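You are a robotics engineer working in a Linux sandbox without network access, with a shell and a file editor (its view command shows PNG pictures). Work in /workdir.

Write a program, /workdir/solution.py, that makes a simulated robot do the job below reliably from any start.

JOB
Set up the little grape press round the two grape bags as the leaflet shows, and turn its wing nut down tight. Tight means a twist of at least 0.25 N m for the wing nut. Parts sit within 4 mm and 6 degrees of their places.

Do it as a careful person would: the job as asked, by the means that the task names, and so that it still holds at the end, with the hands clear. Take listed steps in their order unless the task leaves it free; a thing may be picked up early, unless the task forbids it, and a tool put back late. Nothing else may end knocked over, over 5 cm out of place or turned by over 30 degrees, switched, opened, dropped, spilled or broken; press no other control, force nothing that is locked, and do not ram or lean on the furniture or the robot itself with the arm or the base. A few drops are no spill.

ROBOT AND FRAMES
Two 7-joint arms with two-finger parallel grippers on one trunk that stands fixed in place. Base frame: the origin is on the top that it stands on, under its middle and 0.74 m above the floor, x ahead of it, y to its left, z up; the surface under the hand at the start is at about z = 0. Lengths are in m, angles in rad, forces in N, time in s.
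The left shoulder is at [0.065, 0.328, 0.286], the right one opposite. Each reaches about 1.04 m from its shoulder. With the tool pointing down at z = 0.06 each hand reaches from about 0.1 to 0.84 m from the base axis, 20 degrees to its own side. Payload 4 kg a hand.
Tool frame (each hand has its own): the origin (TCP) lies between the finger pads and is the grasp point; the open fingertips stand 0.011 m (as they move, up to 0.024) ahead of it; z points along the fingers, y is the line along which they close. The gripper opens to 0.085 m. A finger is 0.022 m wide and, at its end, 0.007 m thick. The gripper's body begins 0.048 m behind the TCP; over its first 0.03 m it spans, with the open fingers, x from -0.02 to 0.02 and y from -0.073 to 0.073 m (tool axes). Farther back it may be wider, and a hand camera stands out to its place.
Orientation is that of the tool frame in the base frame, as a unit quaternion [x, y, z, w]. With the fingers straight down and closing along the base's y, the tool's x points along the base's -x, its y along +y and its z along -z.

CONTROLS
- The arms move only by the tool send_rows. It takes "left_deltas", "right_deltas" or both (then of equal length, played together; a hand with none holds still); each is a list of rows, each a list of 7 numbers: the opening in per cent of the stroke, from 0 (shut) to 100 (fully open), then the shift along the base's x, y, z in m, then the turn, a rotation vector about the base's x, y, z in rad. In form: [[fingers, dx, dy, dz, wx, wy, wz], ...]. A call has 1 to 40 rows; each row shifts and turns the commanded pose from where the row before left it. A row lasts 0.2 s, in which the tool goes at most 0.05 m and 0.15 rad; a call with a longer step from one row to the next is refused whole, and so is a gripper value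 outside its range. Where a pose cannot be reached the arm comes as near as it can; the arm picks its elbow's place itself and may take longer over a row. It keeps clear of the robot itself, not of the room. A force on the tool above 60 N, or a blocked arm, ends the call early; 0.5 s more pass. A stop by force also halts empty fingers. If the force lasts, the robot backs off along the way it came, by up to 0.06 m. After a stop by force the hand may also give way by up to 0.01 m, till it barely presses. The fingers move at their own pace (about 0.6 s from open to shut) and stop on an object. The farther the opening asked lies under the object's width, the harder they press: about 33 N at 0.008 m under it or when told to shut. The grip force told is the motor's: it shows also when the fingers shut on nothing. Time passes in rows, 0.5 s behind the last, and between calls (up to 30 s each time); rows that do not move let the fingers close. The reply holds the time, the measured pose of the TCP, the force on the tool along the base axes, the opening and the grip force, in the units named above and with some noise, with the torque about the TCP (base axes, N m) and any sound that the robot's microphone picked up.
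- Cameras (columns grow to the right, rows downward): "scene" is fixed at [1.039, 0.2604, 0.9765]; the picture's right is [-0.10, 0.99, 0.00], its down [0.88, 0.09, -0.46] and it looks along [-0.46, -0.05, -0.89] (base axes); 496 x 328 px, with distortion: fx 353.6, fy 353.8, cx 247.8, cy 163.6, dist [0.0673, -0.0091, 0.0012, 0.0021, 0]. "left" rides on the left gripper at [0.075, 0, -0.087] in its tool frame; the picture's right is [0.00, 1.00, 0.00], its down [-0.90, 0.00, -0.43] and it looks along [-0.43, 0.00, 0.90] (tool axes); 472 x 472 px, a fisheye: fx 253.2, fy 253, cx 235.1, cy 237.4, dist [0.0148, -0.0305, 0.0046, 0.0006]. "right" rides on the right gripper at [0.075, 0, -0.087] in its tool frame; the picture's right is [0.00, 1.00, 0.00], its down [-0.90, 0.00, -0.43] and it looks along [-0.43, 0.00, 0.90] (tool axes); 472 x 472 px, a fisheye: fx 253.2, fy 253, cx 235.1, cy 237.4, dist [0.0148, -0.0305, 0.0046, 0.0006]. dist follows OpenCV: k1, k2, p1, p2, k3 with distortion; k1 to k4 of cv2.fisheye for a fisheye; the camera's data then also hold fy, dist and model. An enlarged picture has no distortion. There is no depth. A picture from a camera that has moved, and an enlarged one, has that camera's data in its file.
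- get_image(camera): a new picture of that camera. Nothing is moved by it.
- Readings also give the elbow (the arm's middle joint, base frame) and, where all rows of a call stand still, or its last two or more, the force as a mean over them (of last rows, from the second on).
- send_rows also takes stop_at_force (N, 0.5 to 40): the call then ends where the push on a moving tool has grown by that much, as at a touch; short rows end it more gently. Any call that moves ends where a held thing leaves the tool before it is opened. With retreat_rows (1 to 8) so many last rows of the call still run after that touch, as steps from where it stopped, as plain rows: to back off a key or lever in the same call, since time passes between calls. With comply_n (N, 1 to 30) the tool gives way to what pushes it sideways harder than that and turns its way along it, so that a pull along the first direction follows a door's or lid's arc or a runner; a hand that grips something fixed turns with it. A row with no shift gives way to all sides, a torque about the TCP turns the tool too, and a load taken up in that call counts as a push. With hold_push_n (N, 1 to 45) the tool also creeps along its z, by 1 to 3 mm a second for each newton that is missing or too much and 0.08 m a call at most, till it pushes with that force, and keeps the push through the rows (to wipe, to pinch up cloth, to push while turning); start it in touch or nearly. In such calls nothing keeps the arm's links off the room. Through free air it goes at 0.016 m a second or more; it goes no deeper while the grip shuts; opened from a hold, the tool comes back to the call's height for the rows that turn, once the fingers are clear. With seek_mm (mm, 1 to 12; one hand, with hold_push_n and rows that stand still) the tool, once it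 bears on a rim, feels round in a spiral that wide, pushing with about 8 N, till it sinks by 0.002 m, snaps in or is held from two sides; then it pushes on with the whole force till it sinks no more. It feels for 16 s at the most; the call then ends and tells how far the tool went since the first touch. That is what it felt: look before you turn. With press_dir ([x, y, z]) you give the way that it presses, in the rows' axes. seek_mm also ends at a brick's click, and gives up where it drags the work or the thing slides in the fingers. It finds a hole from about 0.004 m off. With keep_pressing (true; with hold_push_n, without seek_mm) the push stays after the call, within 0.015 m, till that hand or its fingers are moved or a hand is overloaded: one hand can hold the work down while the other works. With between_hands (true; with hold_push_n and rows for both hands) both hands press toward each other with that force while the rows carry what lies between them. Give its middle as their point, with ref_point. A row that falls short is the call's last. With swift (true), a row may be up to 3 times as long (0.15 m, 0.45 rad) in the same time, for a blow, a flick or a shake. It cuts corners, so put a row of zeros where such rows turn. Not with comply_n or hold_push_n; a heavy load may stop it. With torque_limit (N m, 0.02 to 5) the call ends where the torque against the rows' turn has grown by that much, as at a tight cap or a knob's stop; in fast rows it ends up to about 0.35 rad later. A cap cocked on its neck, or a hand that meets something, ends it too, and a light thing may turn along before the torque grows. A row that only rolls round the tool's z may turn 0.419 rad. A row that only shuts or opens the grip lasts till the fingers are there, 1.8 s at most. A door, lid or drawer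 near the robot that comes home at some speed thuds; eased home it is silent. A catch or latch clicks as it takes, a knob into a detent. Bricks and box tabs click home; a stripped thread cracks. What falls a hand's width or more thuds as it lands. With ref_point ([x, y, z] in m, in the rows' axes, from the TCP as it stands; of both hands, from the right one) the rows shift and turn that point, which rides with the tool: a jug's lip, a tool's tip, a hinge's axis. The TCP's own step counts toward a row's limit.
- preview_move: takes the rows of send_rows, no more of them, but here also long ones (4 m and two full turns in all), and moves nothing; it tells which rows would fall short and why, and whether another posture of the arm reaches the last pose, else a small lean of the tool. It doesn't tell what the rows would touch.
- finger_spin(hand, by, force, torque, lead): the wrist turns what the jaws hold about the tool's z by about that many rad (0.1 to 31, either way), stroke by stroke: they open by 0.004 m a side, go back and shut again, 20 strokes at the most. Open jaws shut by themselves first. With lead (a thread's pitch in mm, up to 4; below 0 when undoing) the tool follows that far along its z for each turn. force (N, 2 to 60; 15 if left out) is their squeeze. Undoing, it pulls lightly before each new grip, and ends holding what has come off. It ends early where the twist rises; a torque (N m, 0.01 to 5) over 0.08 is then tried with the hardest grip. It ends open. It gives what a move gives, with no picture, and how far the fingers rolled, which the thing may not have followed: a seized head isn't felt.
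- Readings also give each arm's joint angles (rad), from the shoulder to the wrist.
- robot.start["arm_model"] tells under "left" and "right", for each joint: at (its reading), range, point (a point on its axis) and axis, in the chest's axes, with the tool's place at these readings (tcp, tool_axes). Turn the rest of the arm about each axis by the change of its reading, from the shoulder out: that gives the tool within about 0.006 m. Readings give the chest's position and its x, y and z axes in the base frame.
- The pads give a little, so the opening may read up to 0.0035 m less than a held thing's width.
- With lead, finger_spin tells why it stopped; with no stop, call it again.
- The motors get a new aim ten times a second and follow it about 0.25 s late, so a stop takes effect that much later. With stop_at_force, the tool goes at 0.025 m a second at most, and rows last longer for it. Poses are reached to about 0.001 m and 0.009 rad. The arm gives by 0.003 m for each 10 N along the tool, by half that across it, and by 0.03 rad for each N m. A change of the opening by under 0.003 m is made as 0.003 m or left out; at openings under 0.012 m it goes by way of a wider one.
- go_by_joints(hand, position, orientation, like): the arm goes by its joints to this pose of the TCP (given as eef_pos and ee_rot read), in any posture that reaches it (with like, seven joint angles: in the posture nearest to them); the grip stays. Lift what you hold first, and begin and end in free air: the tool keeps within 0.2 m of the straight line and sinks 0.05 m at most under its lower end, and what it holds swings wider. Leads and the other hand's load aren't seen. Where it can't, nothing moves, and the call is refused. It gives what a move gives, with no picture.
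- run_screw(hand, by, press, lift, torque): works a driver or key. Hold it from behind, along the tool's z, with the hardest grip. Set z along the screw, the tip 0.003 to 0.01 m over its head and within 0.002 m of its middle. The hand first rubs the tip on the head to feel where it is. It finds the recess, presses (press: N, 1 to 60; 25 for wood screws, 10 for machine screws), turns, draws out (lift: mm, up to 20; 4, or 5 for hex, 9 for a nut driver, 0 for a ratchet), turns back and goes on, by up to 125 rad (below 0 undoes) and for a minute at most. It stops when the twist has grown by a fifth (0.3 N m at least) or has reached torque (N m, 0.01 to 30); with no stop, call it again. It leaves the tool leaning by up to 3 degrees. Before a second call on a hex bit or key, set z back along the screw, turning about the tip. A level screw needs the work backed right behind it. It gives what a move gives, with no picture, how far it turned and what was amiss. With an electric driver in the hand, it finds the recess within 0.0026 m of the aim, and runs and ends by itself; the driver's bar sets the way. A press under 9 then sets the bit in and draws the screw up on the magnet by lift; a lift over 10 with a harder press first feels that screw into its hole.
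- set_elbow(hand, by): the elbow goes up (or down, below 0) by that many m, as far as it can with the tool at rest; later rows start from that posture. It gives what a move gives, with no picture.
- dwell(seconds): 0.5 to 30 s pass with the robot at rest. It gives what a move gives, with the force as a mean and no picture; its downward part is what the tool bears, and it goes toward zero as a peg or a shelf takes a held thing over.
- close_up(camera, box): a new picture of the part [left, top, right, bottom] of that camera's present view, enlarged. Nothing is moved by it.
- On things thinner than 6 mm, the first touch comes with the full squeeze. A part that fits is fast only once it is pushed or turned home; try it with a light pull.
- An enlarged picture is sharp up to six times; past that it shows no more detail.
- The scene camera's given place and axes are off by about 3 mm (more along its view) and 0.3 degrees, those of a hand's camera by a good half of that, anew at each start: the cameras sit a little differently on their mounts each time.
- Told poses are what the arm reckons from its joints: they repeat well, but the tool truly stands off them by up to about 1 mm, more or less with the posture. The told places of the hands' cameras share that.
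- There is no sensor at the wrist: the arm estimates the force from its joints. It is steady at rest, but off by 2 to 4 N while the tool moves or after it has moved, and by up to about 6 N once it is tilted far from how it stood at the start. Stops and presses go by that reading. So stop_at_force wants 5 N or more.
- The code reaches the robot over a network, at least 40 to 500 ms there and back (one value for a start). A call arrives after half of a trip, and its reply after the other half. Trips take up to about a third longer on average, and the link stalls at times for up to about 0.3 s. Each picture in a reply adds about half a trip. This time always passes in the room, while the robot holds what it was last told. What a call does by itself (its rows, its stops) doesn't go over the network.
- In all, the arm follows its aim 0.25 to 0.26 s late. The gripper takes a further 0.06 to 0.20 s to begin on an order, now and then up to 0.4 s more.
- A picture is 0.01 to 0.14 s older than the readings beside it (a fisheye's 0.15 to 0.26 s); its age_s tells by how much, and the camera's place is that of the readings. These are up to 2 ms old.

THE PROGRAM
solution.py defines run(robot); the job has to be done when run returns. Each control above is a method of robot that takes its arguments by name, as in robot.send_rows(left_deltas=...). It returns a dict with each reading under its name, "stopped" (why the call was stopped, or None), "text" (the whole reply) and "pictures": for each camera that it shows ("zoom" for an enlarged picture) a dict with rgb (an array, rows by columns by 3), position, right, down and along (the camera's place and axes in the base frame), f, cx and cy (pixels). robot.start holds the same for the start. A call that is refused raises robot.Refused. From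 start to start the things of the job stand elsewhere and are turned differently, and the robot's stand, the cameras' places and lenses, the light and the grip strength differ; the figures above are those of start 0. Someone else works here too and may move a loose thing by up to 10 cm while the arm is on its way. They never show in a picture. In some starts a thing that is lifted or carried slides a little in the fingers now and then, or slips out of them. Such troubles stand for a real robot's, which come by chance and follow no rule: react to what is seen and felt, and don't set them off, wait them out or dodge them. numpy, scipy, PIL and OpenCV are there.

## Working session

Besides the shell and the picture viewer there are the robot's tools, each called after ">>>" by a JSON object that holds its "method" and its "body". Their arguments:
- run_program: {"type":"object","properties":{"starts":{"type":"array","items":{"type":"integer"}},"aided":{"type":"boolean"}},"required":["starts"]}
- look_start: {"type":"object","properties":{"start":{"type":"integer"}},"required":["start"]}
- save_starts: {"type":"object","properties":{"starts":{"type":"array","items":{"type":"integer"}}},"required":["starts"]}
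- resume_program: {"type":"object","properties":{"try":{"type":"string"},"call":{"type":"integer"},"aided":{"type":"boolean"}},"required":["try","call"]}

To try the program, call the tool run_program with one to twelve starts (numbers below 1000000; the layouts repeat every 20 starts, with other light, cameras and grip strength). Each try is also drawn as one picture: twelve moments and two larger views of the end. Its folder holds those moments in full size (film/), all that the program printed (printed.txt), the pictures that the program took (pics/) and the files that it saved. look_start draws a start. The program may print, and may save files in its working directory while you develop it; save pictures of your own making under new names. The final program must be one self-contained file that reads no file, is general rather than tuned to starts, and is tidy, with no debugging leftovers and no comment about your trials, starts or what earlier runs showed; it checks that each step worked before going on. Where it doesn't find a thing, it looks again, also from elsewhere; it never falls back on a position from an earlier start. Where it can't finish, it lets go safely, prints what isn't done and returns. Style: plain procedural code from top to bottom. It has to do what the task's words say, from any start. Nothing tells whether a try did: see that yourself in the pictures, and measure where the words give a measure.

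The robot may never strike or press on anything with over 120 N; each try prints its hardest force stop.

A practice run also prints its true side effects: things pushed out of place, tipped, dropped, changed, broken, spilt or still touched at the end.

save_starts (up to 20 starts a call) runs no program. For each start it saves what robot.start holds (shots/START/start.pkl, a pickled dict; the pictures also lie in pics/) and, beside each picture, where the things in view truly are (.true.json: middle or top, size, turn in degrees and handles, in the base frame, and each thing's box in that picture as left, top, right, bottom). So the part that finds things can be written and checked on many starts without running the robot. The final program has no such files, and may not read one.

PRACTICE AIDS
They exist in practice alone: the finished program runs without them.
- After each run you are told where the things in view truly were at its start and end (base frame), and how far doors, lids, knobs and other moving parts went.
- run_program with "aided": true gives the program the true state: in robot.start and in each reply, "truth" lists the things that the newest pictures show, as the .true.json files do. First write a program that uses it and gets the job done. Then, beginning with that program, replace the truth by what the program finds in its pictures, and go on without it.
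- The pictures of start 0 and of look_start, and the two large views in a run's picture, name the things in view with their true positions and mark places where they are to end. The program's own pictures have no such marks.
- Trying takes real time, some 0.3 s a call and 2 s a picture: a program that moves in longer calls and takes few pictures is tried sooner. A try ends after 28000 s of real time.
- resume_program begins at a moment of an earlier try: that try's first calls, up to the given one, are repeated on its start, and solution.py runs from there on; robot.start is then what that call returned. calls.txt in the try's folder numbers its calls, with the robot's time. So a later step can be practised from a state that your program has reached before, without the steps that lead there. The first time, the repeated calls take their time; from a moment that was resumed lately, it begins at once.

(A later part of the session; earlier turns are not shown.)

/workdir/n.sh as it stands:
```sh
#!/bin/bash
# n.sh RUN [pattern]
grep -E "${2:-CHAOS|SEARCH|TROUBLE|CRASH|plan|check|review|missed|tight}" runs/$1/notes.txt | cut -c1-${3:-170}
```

>>> {"method": "run_program", "body": {"starts": [100,101,102,103,104,109,113,116,118,119], "aided": true}}

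```text
start 100: the program ran to its end; ended at 1212 s after 448 calls; force stops 0; side effects: none; picture: runs/028_start100/film.png
truly, at the start (base frame, m): press pan middle [0.424, 0.157, 0.105], turned 49.0 degrees; basket half middle [0.154, -0.015, 0.05], turned -134.0 degrees; staple middle [0.522, -0.016, 0.033], turned 135.0 degrees; grape bag middle [0.287, -0.071, 0.025], turned 128.0 degrees; press board middle [0.186, -0.253, 0.015], turned -156.0 degrees; press block middle [0.369, -0.146, 0.011], turned 81.0 degrees; press block middle [0.353, -0.002, 0.011], turned 156.0 degrees; basket half middle [0.548, 0.444, 0.05], turned -127.0 degrees; staple middle [0.581, 0.044, 0.033], turned 135.0 degrees; grape bag middle [0.648, 0.178, 0.025], turned 141.0 degrees; press board middle [0.706, 0.285, 0.015], turned -54.0 degrees; press block middle [0.861, 0.313, 0.011], turned -11.0 degrees; press block middle [0.729, 0.435, 0.011], turned -175.0 degrees; thrust plate middle [0.138, 0.166, 0.013], turned 132.0 degrees; wing nut middle [0.58, 0.306, 0.017], turned -44.0 degrees; leaflet middle [0.344, 0.551, 0.133], turned 49.0 degrees
truly, at the end (base frame, m): press pan middle [0.425, 0.157, 0.105], turned 49.0 degrees; basket half middle [0.445, 0.14, 0.09], turned -131.0 degrees; staple middle [0.47, 0.229, 0.128], turned -128.0 degrees; press board middle [0.39, 0.187, 0.105], turned 50.0 degrees; press block middle [0.397, 0.144, 0.131], turned 139.0 degrees; press block middle [0.434, 0.187, 0.131], turned 139.0 degrees; basket half middle [0.385, 0.191, 0.09], turned 49.0 degrees; staple middle [0.359, 0.102, 0.128], turned 52.0 degrees; press board middle [0.44, 0.145, 0.105], turned -130.0 degrees; press block middle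 [0.437, 0.147, 0.153], turned 49.0 degrees; press block middle [0.392, 0.185, 0.153], turned -131.0 degrees; thrust plate middle [0.415, 0.167, 0.177], turned -177.0 degrees; wing nut middle [0.415, 0.166, 0.207], turned -171.0 degrees; leaflet middle [0.344, 0.551, 0.133], turned 49.0 degrees
The press is set up and its wing nut is tight.

start 101: the program ran to its end; ended at 1282 s after 505 calls; force stops 0; side effects: none; picture: runs/028_start101/film.png
truly, at the start (base frame, m): press pan middle [0.423, 0.113, 0.105], turned 57.0 degrees; basket half middle [0.203, 0.019, 0.05], turned 135.0 degrees; staple middle [0.522, -0.086, 0.033], turned 135.0 degrees; grape bag middle [0.285, -0.16, 0.025], turned -20.0 degrees; press board middle [0.19, -0.254, 0.015], turned -3.0 degrees; press block middle [0.363, -0.208, 0.011], turned 30.0 degrees; press block middle [0.298, -0.319, 0.011], turned 11.0 degrees; basket half middle [0.633, 0.495, 0.05], turned -127.0 degrees; staple middle [0.581, -0.027, 0.033], turned 135.0 degrees; grape bag middle [0.536, 0.329, 0.025], turned 130.0 degrees; press board middle [0.716, 0.223, 0.015], turned 36.0 degrees; press block middle [0.63, 0.162, 0.011], turned 120.0 degrees; press block middle [0.774, 0.174, 0.011], turned 41.0 degrees; thrust plate middle [0.097, -0.115, 0.013], turned -155.0 degrees; wing nut middle [0.654, 0.35, 0.017], turned -92.0 degrees; leaflet middle [0.373, 0.495, 0.133], turned 43.0 degrees
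truly, at the end (base frame, m): press pan middle [0.423, 0.113, 0.105], turned 57.0 degrees; basket half middle [0.445, 0.098, 0.09], turned -123.0 degrees; staple middle [0.459, 0.19, 0.128], turned 59.0 degrees; press board middle [0.439, 0.101, 0.105], turned -123.0 degrees; press block middle [0.396, 0.095, 0.131], turned -33.0 degrees; press block middle [0.389, 0.135, 0.152], turned 57.0 degrees; basket half middle [0.38, 0.14, 0.09], turned 57.0 degrees; staple middle [0.366, 0.048, 0.128], turned 60.0 degrees; press board middle [0.386, 0.137, 0.105], turned 56.0 degrees; press block middle [0.428, 0.144, 0.131], turned 146.0 degrees; press block middle [0.436, 0.103, 0.153], turned -124.0 degrees; thrust plate middle [0.412, 0.12, 0.177], turned -100.0 degrees; wing nut middle [0.413, 0.12, 0.207], turned -173.0 degrees; leaflet middle [0.373, 0.495, 0.133], turned 43.0 degrees
The press is set up and its wing nut is tight.

start 102: the program ran to its end; ended at 1037 s after 432 calls; force stops 0; side effects: none; picture: runs/028_start102/film.png
truly, at the start (base frame, m): press pan middle [0.305, 0.293, 0.105], turned 97.0 degrees; basket half middle [0.105, 0.074, 0.05], turned -89.0 degrees; staple middle [0.48, 0.258, 0.033], turned -180.0 degrees; grape bag middle [0.267, 0.095, 0.025], turned 75.0 degrees; press board middle [0.292, -0.074, 0.015], turned -99.0 degrees; press block middle [0.426, 0.085, 0.011], turned -107.0 degrees; press block middle [0.403, -0.065, 0.011], turned 36.0 degrees; basket half middle [0.155, 0.527, 0.05], turned 86.0 degrees; staple middle [0.48, 0.342, 0.033], turned -180.0 degrees; grape bag middle [0.378, 0.534, 0.025], turned 14.0 degrees; press board middle [0.387, 0.675, 0.015], turned 64.0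 degrees; press block middle [0.505, 0.442, 0.011], turned -110.0 degrees; press block middle [0.502, 0.678, 0.011], turned -36.0 degrees; thrust plate middle [0.141, -0.132, 0.013], turned -26.0 degrees; wing nut middle [0.21, 0.739, 0.017], turned -29.0 degrees
truly, at the end (base frame, m): press pan middle [0.305, 0.293, 0.105], turned 97.0 degrees; basket half middle [0.332, 0.296, 0.09], turned -83.0 degrees; staple middle [0.303, 0.208, 0.128], turned -83.0 degrees; press board middle [0.259, 0.291, 0.105], turned 95.0 degrees; press block middle [0.321, 0.295, 0.153], turned 96.0 degrees; press block middle [0.296, 0.263, 0.131], turned -174.0 degrees; basket half middle [0.253, 0.288, 0.09], turned 97.0 degrees; staple middle [0.282, 0.376, 0.128], turned -85.0 degrees; press board middle [0.324, 0.294, 0.105], turned -84.0 degrees; press block middle [0.289, 0.32, 0.131], turned 7.0 degrees; press block middle [0.265, 0.289, 0.153], turned -85.0 degrees; thrust plate middle [0.293, 0.291, 0.177], turned 70.0 degrees; wing nut middle [0.293, 0.292, 0.207], turned -143.0 degrees; leaflet middle [0.001, 0.654, 0.133], turned 90.0 degrees; back board middle [0.2, -0.895, 0.07], turned 90.0 degrees; side board middle [0.25, -0.895, 0.053], turned 90.0 degrees
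The press is set up and its wing nut is tight.

start 103: the program ran to its end; ended at 1095 s after 438 calls; force stops 0; side effects: none; picture: runs/028_start103/film.png
truly, at the start (base frame, m): press pan middle [0.377, 0.201, 0.105], turned -134.0 degrees; basket half middle [0.134, 0.116, 0.05], turned -128.0 degrees; staple middle [0.522, -0.016, 0.033], turned 135.0 degrees; grape bag middle [0.27, 0.045, 0.025], turned -85.0 degrees; press board middle [0.312, -0.145, 0.015], turned 128.0 degrees; press block middle [0.358, -0.048, 0.011], turned 165.0 degrees; press block middle [0.219, -0.3, 0.011], turned -103.0 degrees; basket half middle [0.49, 0.38, 0.05], turned 138.0 degrees; staple middle [0.581, 0.044, 0.033], turned 135.0 degrees; grape bag middle [0.614, 0.247, 0.025], turned -154.0 degrees; press board middle [0.7, 0.349, 0.015], turned 116.0 degrees; press block middle [0.622, 0.466, 0.011], turned -129.0 degrees; press block middle [0.83, 0.415, 0.011], turned -38.0 degrees; thrust plate middle [0.142, -0.206, 0.013], turned 1.0 degrees; wing nut middle [0.689, 0.595, 0.017], turned -58.0 degrees; leaflet middle [0.353, 0.575, 0.133], turned 48.0 degrees
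truly, at the end (base frame, m): press pan middle [0.377, 0.201, 0.105], turned -134.0 degrees; basket half middle [0.414, 0.165, 0.09], turned -133.0 degrees; staple middle [0.443, 0.253, 0.128], turned -133.0 degrees; press board middle [0.362, 0.214, 0.105], turned 46.0 degrees; press block middle [0.365, 0.171, 0.131], turned 136.0 degrees; press block middle [0.405, 0.172, 0.153], turned 46.0 degrees; basket half middle [0.357, 0.219, 0.09], turned 46.0 degrees; staple middle [0.326, 0.13, 0.128], turned -132.0 degrees; press board middle [0.409, 0.17, 0.105], turned -134.0 degrees; press block middle [0.405, 0.213, 0.131], turned 136.0 degrees; press block middle [0.364, 0.213, 0.153], turned 46.0 degrees; thrust plate middle [0.386, 0.193, 0.177], turned -133.0 degrees; wing nut middle [0.386, 0.192, 0.207], turned -23.0 degrees; leaflet middle [0.353, 0.575, 0.133], turned 48.0 degrees
The press is set up and its wing nut is tight.

start 104: the program ran to its end; ended at 1084 s after 453 calls; force stops 0; side effects: none; picture: runs/028_start104/film.png
truly, at the start (base frame, m): press pan middle [0.474, 0.111, 0.105], turned 39.0 degrees; basket half middle [0.165, 0.058, 0.05], turned -162.0 degrees; staple middle [0.557, -0.051, 0.033], turned 135.0 degrees; grape bag middle [0.329, -0.093, 0.025], turned -85.0 degrees; press board middle [0.208, -0.148, 0.015], turned 46.0 degrees; press block middle [0.515, -0.126, 0.011], turned -83.0 degrees; press block middle [0.427, -0.183, 0.011], turned 108.0 degrees; basket half middle [0.568, 0.393, 0.05], turned 48.0 degrees; staple middle [0.617, 0.008, 0.033], turned 135.0 degrees; grape bag middle [0.681, 0.204, 0.025], turned 84.0 degrees; press board middle [0.678, 0.341, 0.015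], turned 38.0 degrees; press block middle [0.712, 0.049, 0.011], turned 43.0 degrees; press block middle [0.795, 0.315, 0.011], turned 122.0 degrees; thrust plate middle [0.018, -0.149, 0.013], turned -87.0 degrees; wing nut middle [0.744, 0.521, 0.017], turned -58.0 degrees; leaflet middle [0.432, 0.505, 0.133], turned 45.0 degrees
truly, at the end (base frame, m): press pan middle [0.474, 0.111, 0.105], turned 39.0 degrees; basket half middle [0.49, 0.09, 0.09], turned -140.0 degrees; staple middle [0.4, 0.066, 0.128], turned -141.0 degrees; press board middle [0.447, 0.146, 0.105], turned 40.0 degrees; press block middle [0.448, 0.143, 0.153], turned -140.0 degrees; press block middle [0.443, 0.103, 0.131], turned 129.0 degrees; basket half middle [0.441, 0.151, 0.09], turned 40.0 degrees; staple middle [0.531, 0.175, 0.128], turned 38.0 degrees; press board middle [0.486, 0.095, 0.105], turned -140.0 degrees; press block middle [0.488, 0.139, 0.131], turned 130.0 degrees; press block middle [0.484, 0.097, 0.153], turned -140.0 degrees; thrust plate middle [0.467, 0.121, 0.177], turned 103.0 degrees; wing nut middle [0.466, 0.12, 0.207], turned -171.0 degrees
Trouble: stopped in row 8 (left hand): the held thing left the tool; the commanded pose is now the measured one
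The press is set up and its wing nut is tight.

start 109: the program ran to its end; ended at 1839 s after 653 calls; force stops 0; side effects: none; picture: runs/028_start109/film.png
truly, at the start (base frame, m): press pan middle [0.426, 0.14, 0.105], turned 45.0 degrees; basket half middle [0.15, 0.076, 0.05], turned 101.0 degrees; staple middle [0.522, -0.016, 0.033], turned 135.0 degrees; grape bag middle [0.32, -0.021, 0.025], turned 169.0 degrees; press board middle [0.238, -0.161, 0.015], turned 36.0 degrees; press block middle [0.439, -0.09, 0.011], turned -46.0 degrees; press block middle [0.358, -0.166, 0.011], turned 52.0 degrees; basket half middle [0.514, 0.436, 0.05], turned -135.0 degrees; staple middle [0.581, 0.044, 0.033], turned 135.0 degrees; grape bag middle [0.585, 0.271, 0.025], turned -149.0 degrees; press board middle [0.783, 0.271, 0.015], turned 45.0 degrees; press block middle [0.468, 0.301, 0.011], turned -44.0 degrees; press block middle [0.698, 0.394, 0.011], turned -125.0 degrees; thrust plate middle [0.08, -0.111, 0.013], turned 106.0 degrees; wing nut middle [0.659, 0.569, 0.017], turned 151.0 degrees; leaflet middle [0.384, 0.588, 0.133], turned 52.0 degrees
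truly, at the end (base frame, m): press pan middle [0.426, 0.14, 0.105], turned 45.0 degrees; basket half middle [0.39, 0.177, 0.09], turned 45.0 degrees; staple middle [0.478, 0.209, 0.128], turned 46.0 degrees; press board middle [0.396, 0.171, 0.105], turned 45.0 degrees; press block middle [0.439, 0.128, 0.153], turned -137.0 degrees; press block middle [0.438, 0.17, 0.131], turned 134.0 degrees; basket half middle [0.445, 0.121, 0.09], turned -135.0 degrees; staple middle [0.358, 0.089, 0.128], turned 45.0 degrees; press board middle [0.44, 0.126, 0.105], turned -135.0 degrees; press block middle [0.398, 0.17, 0.153], turned -136.0 degrees; press block middle [0.396, 0.13, 0.131], turned 133.0 degrees; thrust plate middle [0.418, 0.149, 0.177], turned -127.0 degrees; wing nut middle [0.417, 0.148, 0.207], turned -16.0 degrees; leaflet middle [0.384, 0.588, 0.133], turned 52.0 degrees
Trouble: stopped in row 9 (left hand): the held thing left the tool; the commanded pose is now the measured one
Trouble: the staple is not where it was
Trouble: the staple is not where it was
Trouble: the staple is not where it was
Trouble: the staple is not where it was
Trouble: the staple is not where it was
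Trouble: the staple is not where it was
Trouble: the staple is not where it was
Trouble: stopped in row 16 (left hand): the held thing left the tool; the commanded pose is now the measured one
Trouble: stopped in row 17 (right hand): the held thing left the tool; the commanded pose is now the measured one
The press is set up and its wing nut is tight.

start 113: the program ran to its end; ended at 1028 s after 429 calls; force stops 0; side effects: none; picture: runs/028_start113/film.png
truly, at the start (base frame, m): press pan middle [0.403, 0.3, 0.105], turned 90.0 degrees; basket half middle [0.258, 0.079, 0.05], turned -52.0 degrees; staple middle [0.58, 0.258, 0.033], turned 180.0 degrees; grape bag middle [0.415, 0.128, 0.025], turned 1.0 degrees; press board middle [0.446, -0.042, 0.015], turned -119.0 degrees; press block middle [0.523, 0.158, 0.011], turned -178.0 degrees; press block middle [0.567, -0.046, 0.011], turned 161.0 degrees; basket half middle [0.264, 0.608, 0.05], turned -84.0 degrees; staple middle [0.58, 0.342, 0.033], turned 180.0 degrees; grape bag middle [0.185, 0.284, 0.025], turned 109.0 degrees; press board middle [0.41, 0.537, 0.015], turned 87.0 degrees; press block middle [0.595, 0.44, 0.011], turned -92.0 degrees; press block middle [0.512, 0.567, 0.011], turned 87.0 degrees; thrust plate middle [0.33, -0.202, 0.013], turned -107.0 degrees; wing nut middle [0.364, 0.745, 0.017], turned 85.0 degrees; leaflet middle [0.078, 0.617, 0.133], turned 91.0 degrees
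truly, at the end (base frame, m): press pan middle [0.402, 0.3, 0.105], turned 90.0 degrees; basket half middle [0.429, 0.299, 0.09], turned -91.0 degrees; staple middle [0.389, 0.214, 0.128], turned -91.0 degrees; press board middle [0.358, 0.3, 0.105], turned 89.0 degrees; press block middle [0.362, 0.3, 0.153], turned -93.0 degrees; press block middle [0.391, 0.329, 0.131], turned 179.0 degrees; basket half middle [0.351, 0.3, 0.09], turned 89.0 degrees; staple middle [0.392, 0.384, 0.128], turned -91.0 degrees; press board middle [0.422, 0.3, 0.105], turned -91.0 degrees; press block middle [0.389, 0.272, 0.131], turned -1.0 degrees; press block middle [0.419, 0.299, 0.153], turned 86.0 degrees; thrust plate middle [0.39, 0.301, 0.177], turned -21.0 degrees; wing nut middle [0.39, 0.3, 0.207], turned 32.0 degrees; leaflet middle [0.078, 0.617, 0.133], turned 91.0 degrees; back board middle [0.3, -0.895, 0.07], turned 90.0 degrees
The press is set up and its wing nut is tight.

start 116: the program ran to its end; ended at 1035 s after 435 calls; force stops 0; side effects: none; picture: runs/028_start116/film.png
truly, at the start (base frame, m): press pan middle [0.409, -0.095, 0.105], turned 87.0 degrees; basket half middle [0.269, -0.339, 0.05], turned -75.0 degrees; staple middle [0.58, -0.142, 0.033], turned -180.0 degrees; grape bag middle [0.405, -0.292, 0.025], turned 30.0 degrees; press board middle [0.465, -0.427, 0.015], turned 101.0 degrees; press block middle [0.584, -0.39, 0.011], turned 159.0 degrees; press block middle [0.407, -0.601, 0.011], turned -151.0 degrees; basket half middle [0.355, 0.138, 0.05], turned 74.0 degrees; staple middle [0.58, -0.058, 0.033], turned -180.0 degrees; grape bag middle [0.567, 0.323, 0.025], turned 59.0 degrees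; press board middle [0.471, 0.235, 0.015], turned 89.0 degrees; press block middle [0.544, 0.112, 0.011], turned -171.0 degrees; press block middle [0.322, 0.29, 0.011], turned 139.0 degrees; thrust plate middle [0.313, -0.506, 0.013], turned -174.0 degrees; wing nut middle [0.449, 0.4, 0.017], turned 19.0 degrees; leaflet middle [0.157, 0.051, 0.133], turned 91.0 degrees
truly, at the end (base frame, m): press pan middle [0.409, -0.095, 0.105], turned 87.0 degrees; basket half middle [0.436, -0.097, 0.09], turned -93.0 degrees; staple middle [0.393, -0.18, 0.128], turned -94.0 degrees; press board middle [0.364, -0.092, 0.105], turned 87.0 degrees; press block middle [0.367, -0.094, 0.153], turned 87.0 degrees; press block middle [0.425, -0.097, 0.153], turned -93.0 degrees; basket half middle [0.358, -0.092, 0.09], turned 88.0 degrees; staple middle [0.4, -0.009, 0.128], turned 85.0 degrees; press board middle [0.428, -0.096, 0.105], turned -93.0 degrees; press block middle [0.396, -0.123, 0.131], turned 177.0 degrees; press block middle [0.398, -0.065, 0.131], turned 178.0 degrees; thrust plate middle [0.396, -0.094, 0.177], turned -87.0 degrees; wing nut middle [0.396, -0.094, 0.207], turned 131.0 degrees
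The press is set up and its wing nut is tight.

start 118: the program ran to its end; ended at 1179 s after 415 calls; force stops 0; side effects: none; picture: runs/028_start118/film.png
truly, at the start (base frame, m): press pan middle [0.391, 0.104, 0.105], turned 45.0 degrees; basket half middle [0.148, 0.182, 0.05], turned 6.0 degrees; staple middle [0.486, -0.051, 0.033], turned 135.0 degrees; grape bag middle [0.228, 0.003, 0.025], turned -88.0 degrees; press board middle [0.254, -0.194, 0.015], turned -125.0 degrees; press block middle [0.388, -0.153, 0.011], turned 119.0 degrees; press block middle [0.207, -0.343, 0.011], turned -169.0 degrees; basket half middle [0.473, 0.371, 0.05], turned 52.0 degrees; staple middle [0.546, 0.008, 0.033], turned 135.0 degrees; grape bag middle [0.538, 0.231, 0.025], turned -91.0 degrees; press board middle [0.778, 0.353, 0.015], turned 48.0 degrees; press block middle [0.671, 0.238, 0.011], turned 29.0 degrees; press block middle [0.742, 0.165, 0.011], turned -156.0 degrees; thrust plate middle [0.017, -0.146, 0.013], turned -46.0 degrees; wing nut middle [0.66, 0.492, 0.017], turned 0.0 degrees; leaflet middle [0.379, 0.567, 0.133], turned 32.0 degrees
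truly, at the end (base frame, m): press pan middle [0.391, 0.104, 0.105], turned 45.0 degrees; basket half middle [0.355, 0.141, 0.09], turned 45.0 degrees; staple middle [0.321, 0.053, 0.128], turned 40.0 degrees; press board middle [0.404, 0.09, 0.105], turned -136.0 degrees; press block middle [0.402, 0.134, 0.131], turned 135.0 degrees; press block middle [0.403, 0.091, 0.153], turned 45.0 degrees; basket half middle [0.408, 0.085, 0.09], turned -135.0 degrees; staple middle [0.441, 0.173, 0.128], turned -138.0 degrees; press board middle [0.36, 0.136, 0.105], turned 45.0 degrees; press block middle [0.361, 0.092, 0.131], turned -45.0 degrees; press block middle [0.361, 0.132, 0.153], turned -135.0 degrees; thrust plate middle [0.382, 0.112, 0.177], turned -1.0 degrees; wing nut middle [0.382, 0.113, 0.207], turned 20.0 degrees; leaflet middle [0.379, 0.567, 0.133], turned 32.0 degrees
The press is set up and its wing nut is tight.

start 119: the program ran to its end; ended at 1154 s after 444 calls; force stops 0; side effects: none; picture: runs/028_start119/film.png
truly, at the start (base frame, m): press pan middle [0.442, 0.151, 0.105], turned 45.0 degrees; basket half middle [0.137, 0.092, 0.05], turned -111.0 degrees; staple middle [0.522, -0.016, 0.033], turned 135.0 degrees; grape bag middle [0.374, -0.087, 0.025], turned -141.0 degrees; press board middle [0.208, -0.216, 0.015], turned 157.0 degrees; press block middle [0.358, -0.201, 0.011], turned -118.0 degrees; press block middle [0.328, 0.007, 0.011], turned 89.0 degrees; basket half middle [0.539, 0.37, 0.05], turned 48.0 degrees; staple middle [0.581, 0.044, 0.033], turned 135.0 degrees; grape bag middle [0.323, 0.299, 0.025], turned -177.0 degrees; press board middle [0.839, 0.391, 0.015], turned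 -15.0 degrees; press block middle [0.61, 0.294, 0.011], turned -22.0 degrees; press block middle [0.712, 0.348, 0.011], turned 99.0 degrees; thrust plate middle [0.073, -0.086, 0.013], turned 34.0 degrees; wing nut middle [0.718, 0.592, 0.017], turned 151.0 degrees; leaflet middle [0.379, 0.589, 0.133], turned 43.0 degrees
truly, at the end (base frame, m): press pan middle [0.442, 0.151, 0.105], turned 45.0 degrees; basket half middle [0.462, 0.133, 0.09], turned -134.0 degrees; staple middle [0.375, 0.099, 0.128], turned 47.0 degrees; press board middle [0.411, 0.182, 0.105], turned 46.0 degrees; press block middle [0.414, 0.181, 0.153], turned -136.0 degrees; press block middle [0.455, 0.18, 0.131], turned 135.0 degrees; basket half middle [0.406, 0.187, 0.09], turned 46.0 degrees; staple middle [0.493, 0.22, 0.128], turned 48.0 degrees; press board middle [0.455, 0.137, 0.105], turned -135.0 degrees; press block middle [0.455, 0.139, 0.153], turned -137.0 degrees; press block middle [0.413, 0.139, 0.131], turned -45.0 degrees; thrust plate middle [0.435, 0.16, 0.177], turned -43.0 degrees; wing nut middle [0.433, 0.16, 0.207], turned -18.0 degrees; leaflet middle [0.379, 0.589, 0.133], turned 43.0 degrees
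The press is set up and its wing nut is tight.
```

```bash
cd /workdir && cat > stats.sh <<'E'
#!/bin/bash
python t_err.py runs/$1_start* | python -c "
import sys,re,numpy as np,collections
D=collections.defaultdict(list)
for l in sys.stdin:
    for k,a,b,c,d in re.findall(r'(\w+)\(([-\d.]+),([-\d.]+),([-\d.]+)\|([-\d]+)',l): D[k].append((np.hypot(float(a),float(b)),abs(float(c)),abs(float(d))))
for k,v in D.items(): v=np.array(v);print(k,len(v),'xy max %.1f mean %.1f z %.0f yaw %.0f'%(v[:,0].max(),v[:,0].mean(),v[:,1].max(),v[:,2].max()))
"
for r in runs/$1_start*; do echo ${r#*start} plans $(grep -c " plan " $r/notes.txt) stop $(grep " plan " $r/notes.txt | grep -c True) lower $(grep -c " lower " $r/notes.txt) missed $(grep -c missed $r/notes.txt) crash $(grep -c CRASH $r/notes.txt) $(grep SEARCH $r/notes.txt | cut -d' ' -f3,4); done
E
chmod +x stats.sh; ./stats.sh 028; python t_err.py runs/028_start* runs/026_start* | grep -o "sta([^)]*)" | tr '\n' ' '; echo; ./n.sh 028_start109 "plan|SEARCH|TROUBLE|locate|missed" 150 | grep -A26 -m1 TROUBLE
```

```text
bag 20 xy max 3.4 mean 0.9 z 0 yaw 1
hal 20 xy max 1.9 mean 0.9 z 0 yaw 1
sta 20 xy max 2.3 mean 1.2 z 0 yaw 5
boa 20 xy max 3.7 mean 1.0 z 0 yaw 2
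blo 40 xy max 2.5 mean 1.0 z 0 yaw 2
pla 10 xy max 1.4 mean 0.7 z 0 yaw 0
nut 10 xy max 0.9 mean 0.5 z 0 yaw 0
100 plans 14 stop 0 lower 14 missed 0 crash 0
101 plans 16 stop 0 lower 15 missed 1 crash 0
102 plans 14 stop 0 lower 14 missed 0 crash 0
103 plans 15 stop 0 lower 14 missed 0 crash 0
104 plans 16 stop 0 lower 14 missed 0 crash 0 plate 0.85
109 plans 26 stop 3 lower 16 missed 1 crash 0 staple 0.67 staple 0.65 staple 0.65 staple 0.67 staple 0.67 staple 0.65 staple 0.68 staple 0.9 plate 0.81 plate 0.73
113 plans 14 stop 0 lower 15 missed 0 crash 0
116 plans 14 stop 0 lower 14 missed 0 crash 0
118 plans 14 stop 0 lower 14 missed 0 crash 0
119 plans 16 stop 0 lower 14 missed 0 crash 0
sta(-1.3,0.7,0|3) sta(0.4,1.1,0|3) sta(-1.0,-0.9,0|2) sta(-0.4,-0.2,0|3) sta(-0.0,0.1,-0|-2) sta(1.1,-0.3,-0|0) sta(2.0,0.7,-0|2) sta(1.9,-1.3,-0|1) sta(-0.6,1.3,0|-1) sta(-0.6,-1.0,0|0) sta(0.4,-0.6,0|1) sta(1.1,-0.6,0|0) sta(-1.2,-1.6,0|-2) sta(-0.8,0.4,0|-1) sta(0.2,0.9,0|-2) sta(-0.5,-1.1,0|-1) sta(-1.1,0.8,0|-3) sta(-0.4,0.8,0|-5) sta(-0.3,0.1,0|3) sta(1.1,-2.0,0|2) sta(-0.9,1.4,0|-2) sta(0.8,-2.5,0|-2) sta(-1.5,-1.7,-0|1) sta(-0.3,1.4,-0|-1) sta(-0.1,-0.5,0|-1) sta(0.9,0.3,0|0) sta(-0.8,1.7,0|2) sta(0.6,-0.7,0|3) sta(-0.6,-0.7,0|-3) sta(0.7,-1.2,0|-3) sta(0.9,-1.2,0|2) sta(1.6,-1.3,0|3) sta(-0.2,1.4,0|2) sta(0.2,-1.6,0|1) sta(-0.6,0.1,0|-1) sta(0.4,-1.7,0|0) sta(-0.8,0.8,0|2) sta(0.4,-0.0,0|4) sta(-0.7,2.3,0|0) sta(-0.2,-1.6,0|0) 
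[129] TROUBLE stopped in row 9 (left hand): the held thing left the tool; the commanded pose is now the measured one  [0.581, 0.044, 0.109]
[137] SEARCH staple 0.67 [0.578, 0.047, 0.058] 8 [([0.522, -0.016, 0.033], 135.0, 0), ([0.581, 0.045, 0.033], 135.0, 5)]
[137] plan staple left 0.7 [0.521, -0.012, 0.004] 0.054 [-0.639, 0.574, 0.094, 0.0, 0.0, -0.069] False
[139] locate staple [((0.97), 142, (4.0)), ((0.97), 142, (4.0))]
[141] locate staple [((0.91), 146, (0.2)), ((0.92), 146, (0.1))]
[156] plan staple left 0.8 [0.581, 0.05, 0.031] 0.064 [-0.578, 0.583, 0.117, 0.135, 0.011, -0.211] False
[158] locate staple [((0.68), 194, (1.2))]
[160] locate staple [((0.35), 216, (1.0))]
[160] TROUBLE the staple is not where it was  [0.575, 0.043, 0.131]
[168] SEARCH staple 0.65 [0.578, 0.044, 0.043] 14 [([0.478, 0.209, 0.128], 46.0, 0), ([0.581, 0.045, 0.033], 135.0, 5)]
[168] plan staple left 0.9 [0.575, 0.037, 0.016] 0.064 [-0.344, 0.553, 0.09, -0.221, -0.196, -0.392] False
[170] locate staple [((0.63), 148, (4.6))]
[172] locate staple [((0.61), 157, (0.9))]
[176] missed [0.01, 0.019]
[178] locate staple [((0.81), 142, (2.0))]
[178] plan staple right 1.0 [0.571, 0.043, 0.015] 0.064 [0.716, 0.694, 0.096, -0.189, -0.137, -1.447] False
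[181] locate staple [((0.52), 145, (1.6))]
[181] TROUBLE the staple is not where it was  [0.576, 0.055, 0.17]
[190] SEARCH staple 0.65 [0.577, 0.046, 0.059] 174 [([0.478, 0.209, 0.128], 46.0, 0), ([0.58, 0.045, 0.032], 135.0, 7)]
[190] plan staple right 21.8 [0.575, 0.048, 0.086] 0.054 [0.306, 0.714, 0.009, -0.026, -0.735, 2.09] True
[194] locate staple [((0.77), 107, (1.0))]
[196] locate staple [((0.52), 204, (1.4))]
[196] TROUBLE the staple is not where it was  [0.593, 0.032, 0.101]
[207] SEARCH staple 0.67 [0.578, 0.047, 0.057] 5 [([0.478, 0.209, 0.128], 46.0, 0), ([0.58, 0.045, 0.032], 135.0, 7)]
[226] plan staple right 0.8 [0.58, 0.049, 0.03] 0.054 [0.625, 0.607, 0.118, -0.095, 0.007, 1.731] False
[228] locate staple [((0.68), 194, (2.5))]
[230] locate staple [((0.3), 216, (1.6))]
```

```bash
cd /workdir && ls && wc -l src/*.py && ls runs | tail -30
```

```text
bak
build.py
dev.py
ed.py
lint.py
model_fit.pkl
mont.py
n.sh
pics
runs
shots
showview.py
solution.py
src
start0
stats.sh
t_blk.py
t_cal.py
t_cal2.py
t_col.py
t_dbg.py
t_drops.py
t_err.py
t_find.py
t_grip.py
t_grip2.py
t_lay.py
t_leaf.py
t_load.py
t_lying.py
t_model.py
t_panfit.py
t_plan.py
t_pocket.py
t_pole.py
t_reach.py
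t_review.py
t_s2.py
t_search.py
t_slide.py
t_staple.py
v
   160 src/a_geom.py
   159 src/b_shapes.py
   163 src/c_fit.py
   164 src/d_find.py
   212 src/e_reach.py
   226 src/f_plan.py
   116 src/g_move.py
   248 src/h_look.py
   182 src/hh_search.py
   220 src/i_work.py
   218 src/j_job.py
    59 src/x_basic.py
     4 src/x_c1.py
    39 src/x_chaos.py
    59 src/x_dev.py
    24 src/x_explore.py
    44 src/x_nut.py
    42 src/x_param.py
    24 src/x_pocket.py
    33 src/x_probe.py
    31 src/x_run.py
    17 src/x_survey.py
  2444 total
023_start58
023_start59
024_start58
024_start60
024_start61
025_start62
025_start63
025_start64
026_start65
026_start66
026_start67
026_start68
026_start70
026_start71
026_start72
026_start74
026_start75
026_start77
027_start86
027_start87
028_start100
028_start101
028_start102
028_start103
028_start104
028_start109
028_start113
028_start116
028_start118
028_start119
```

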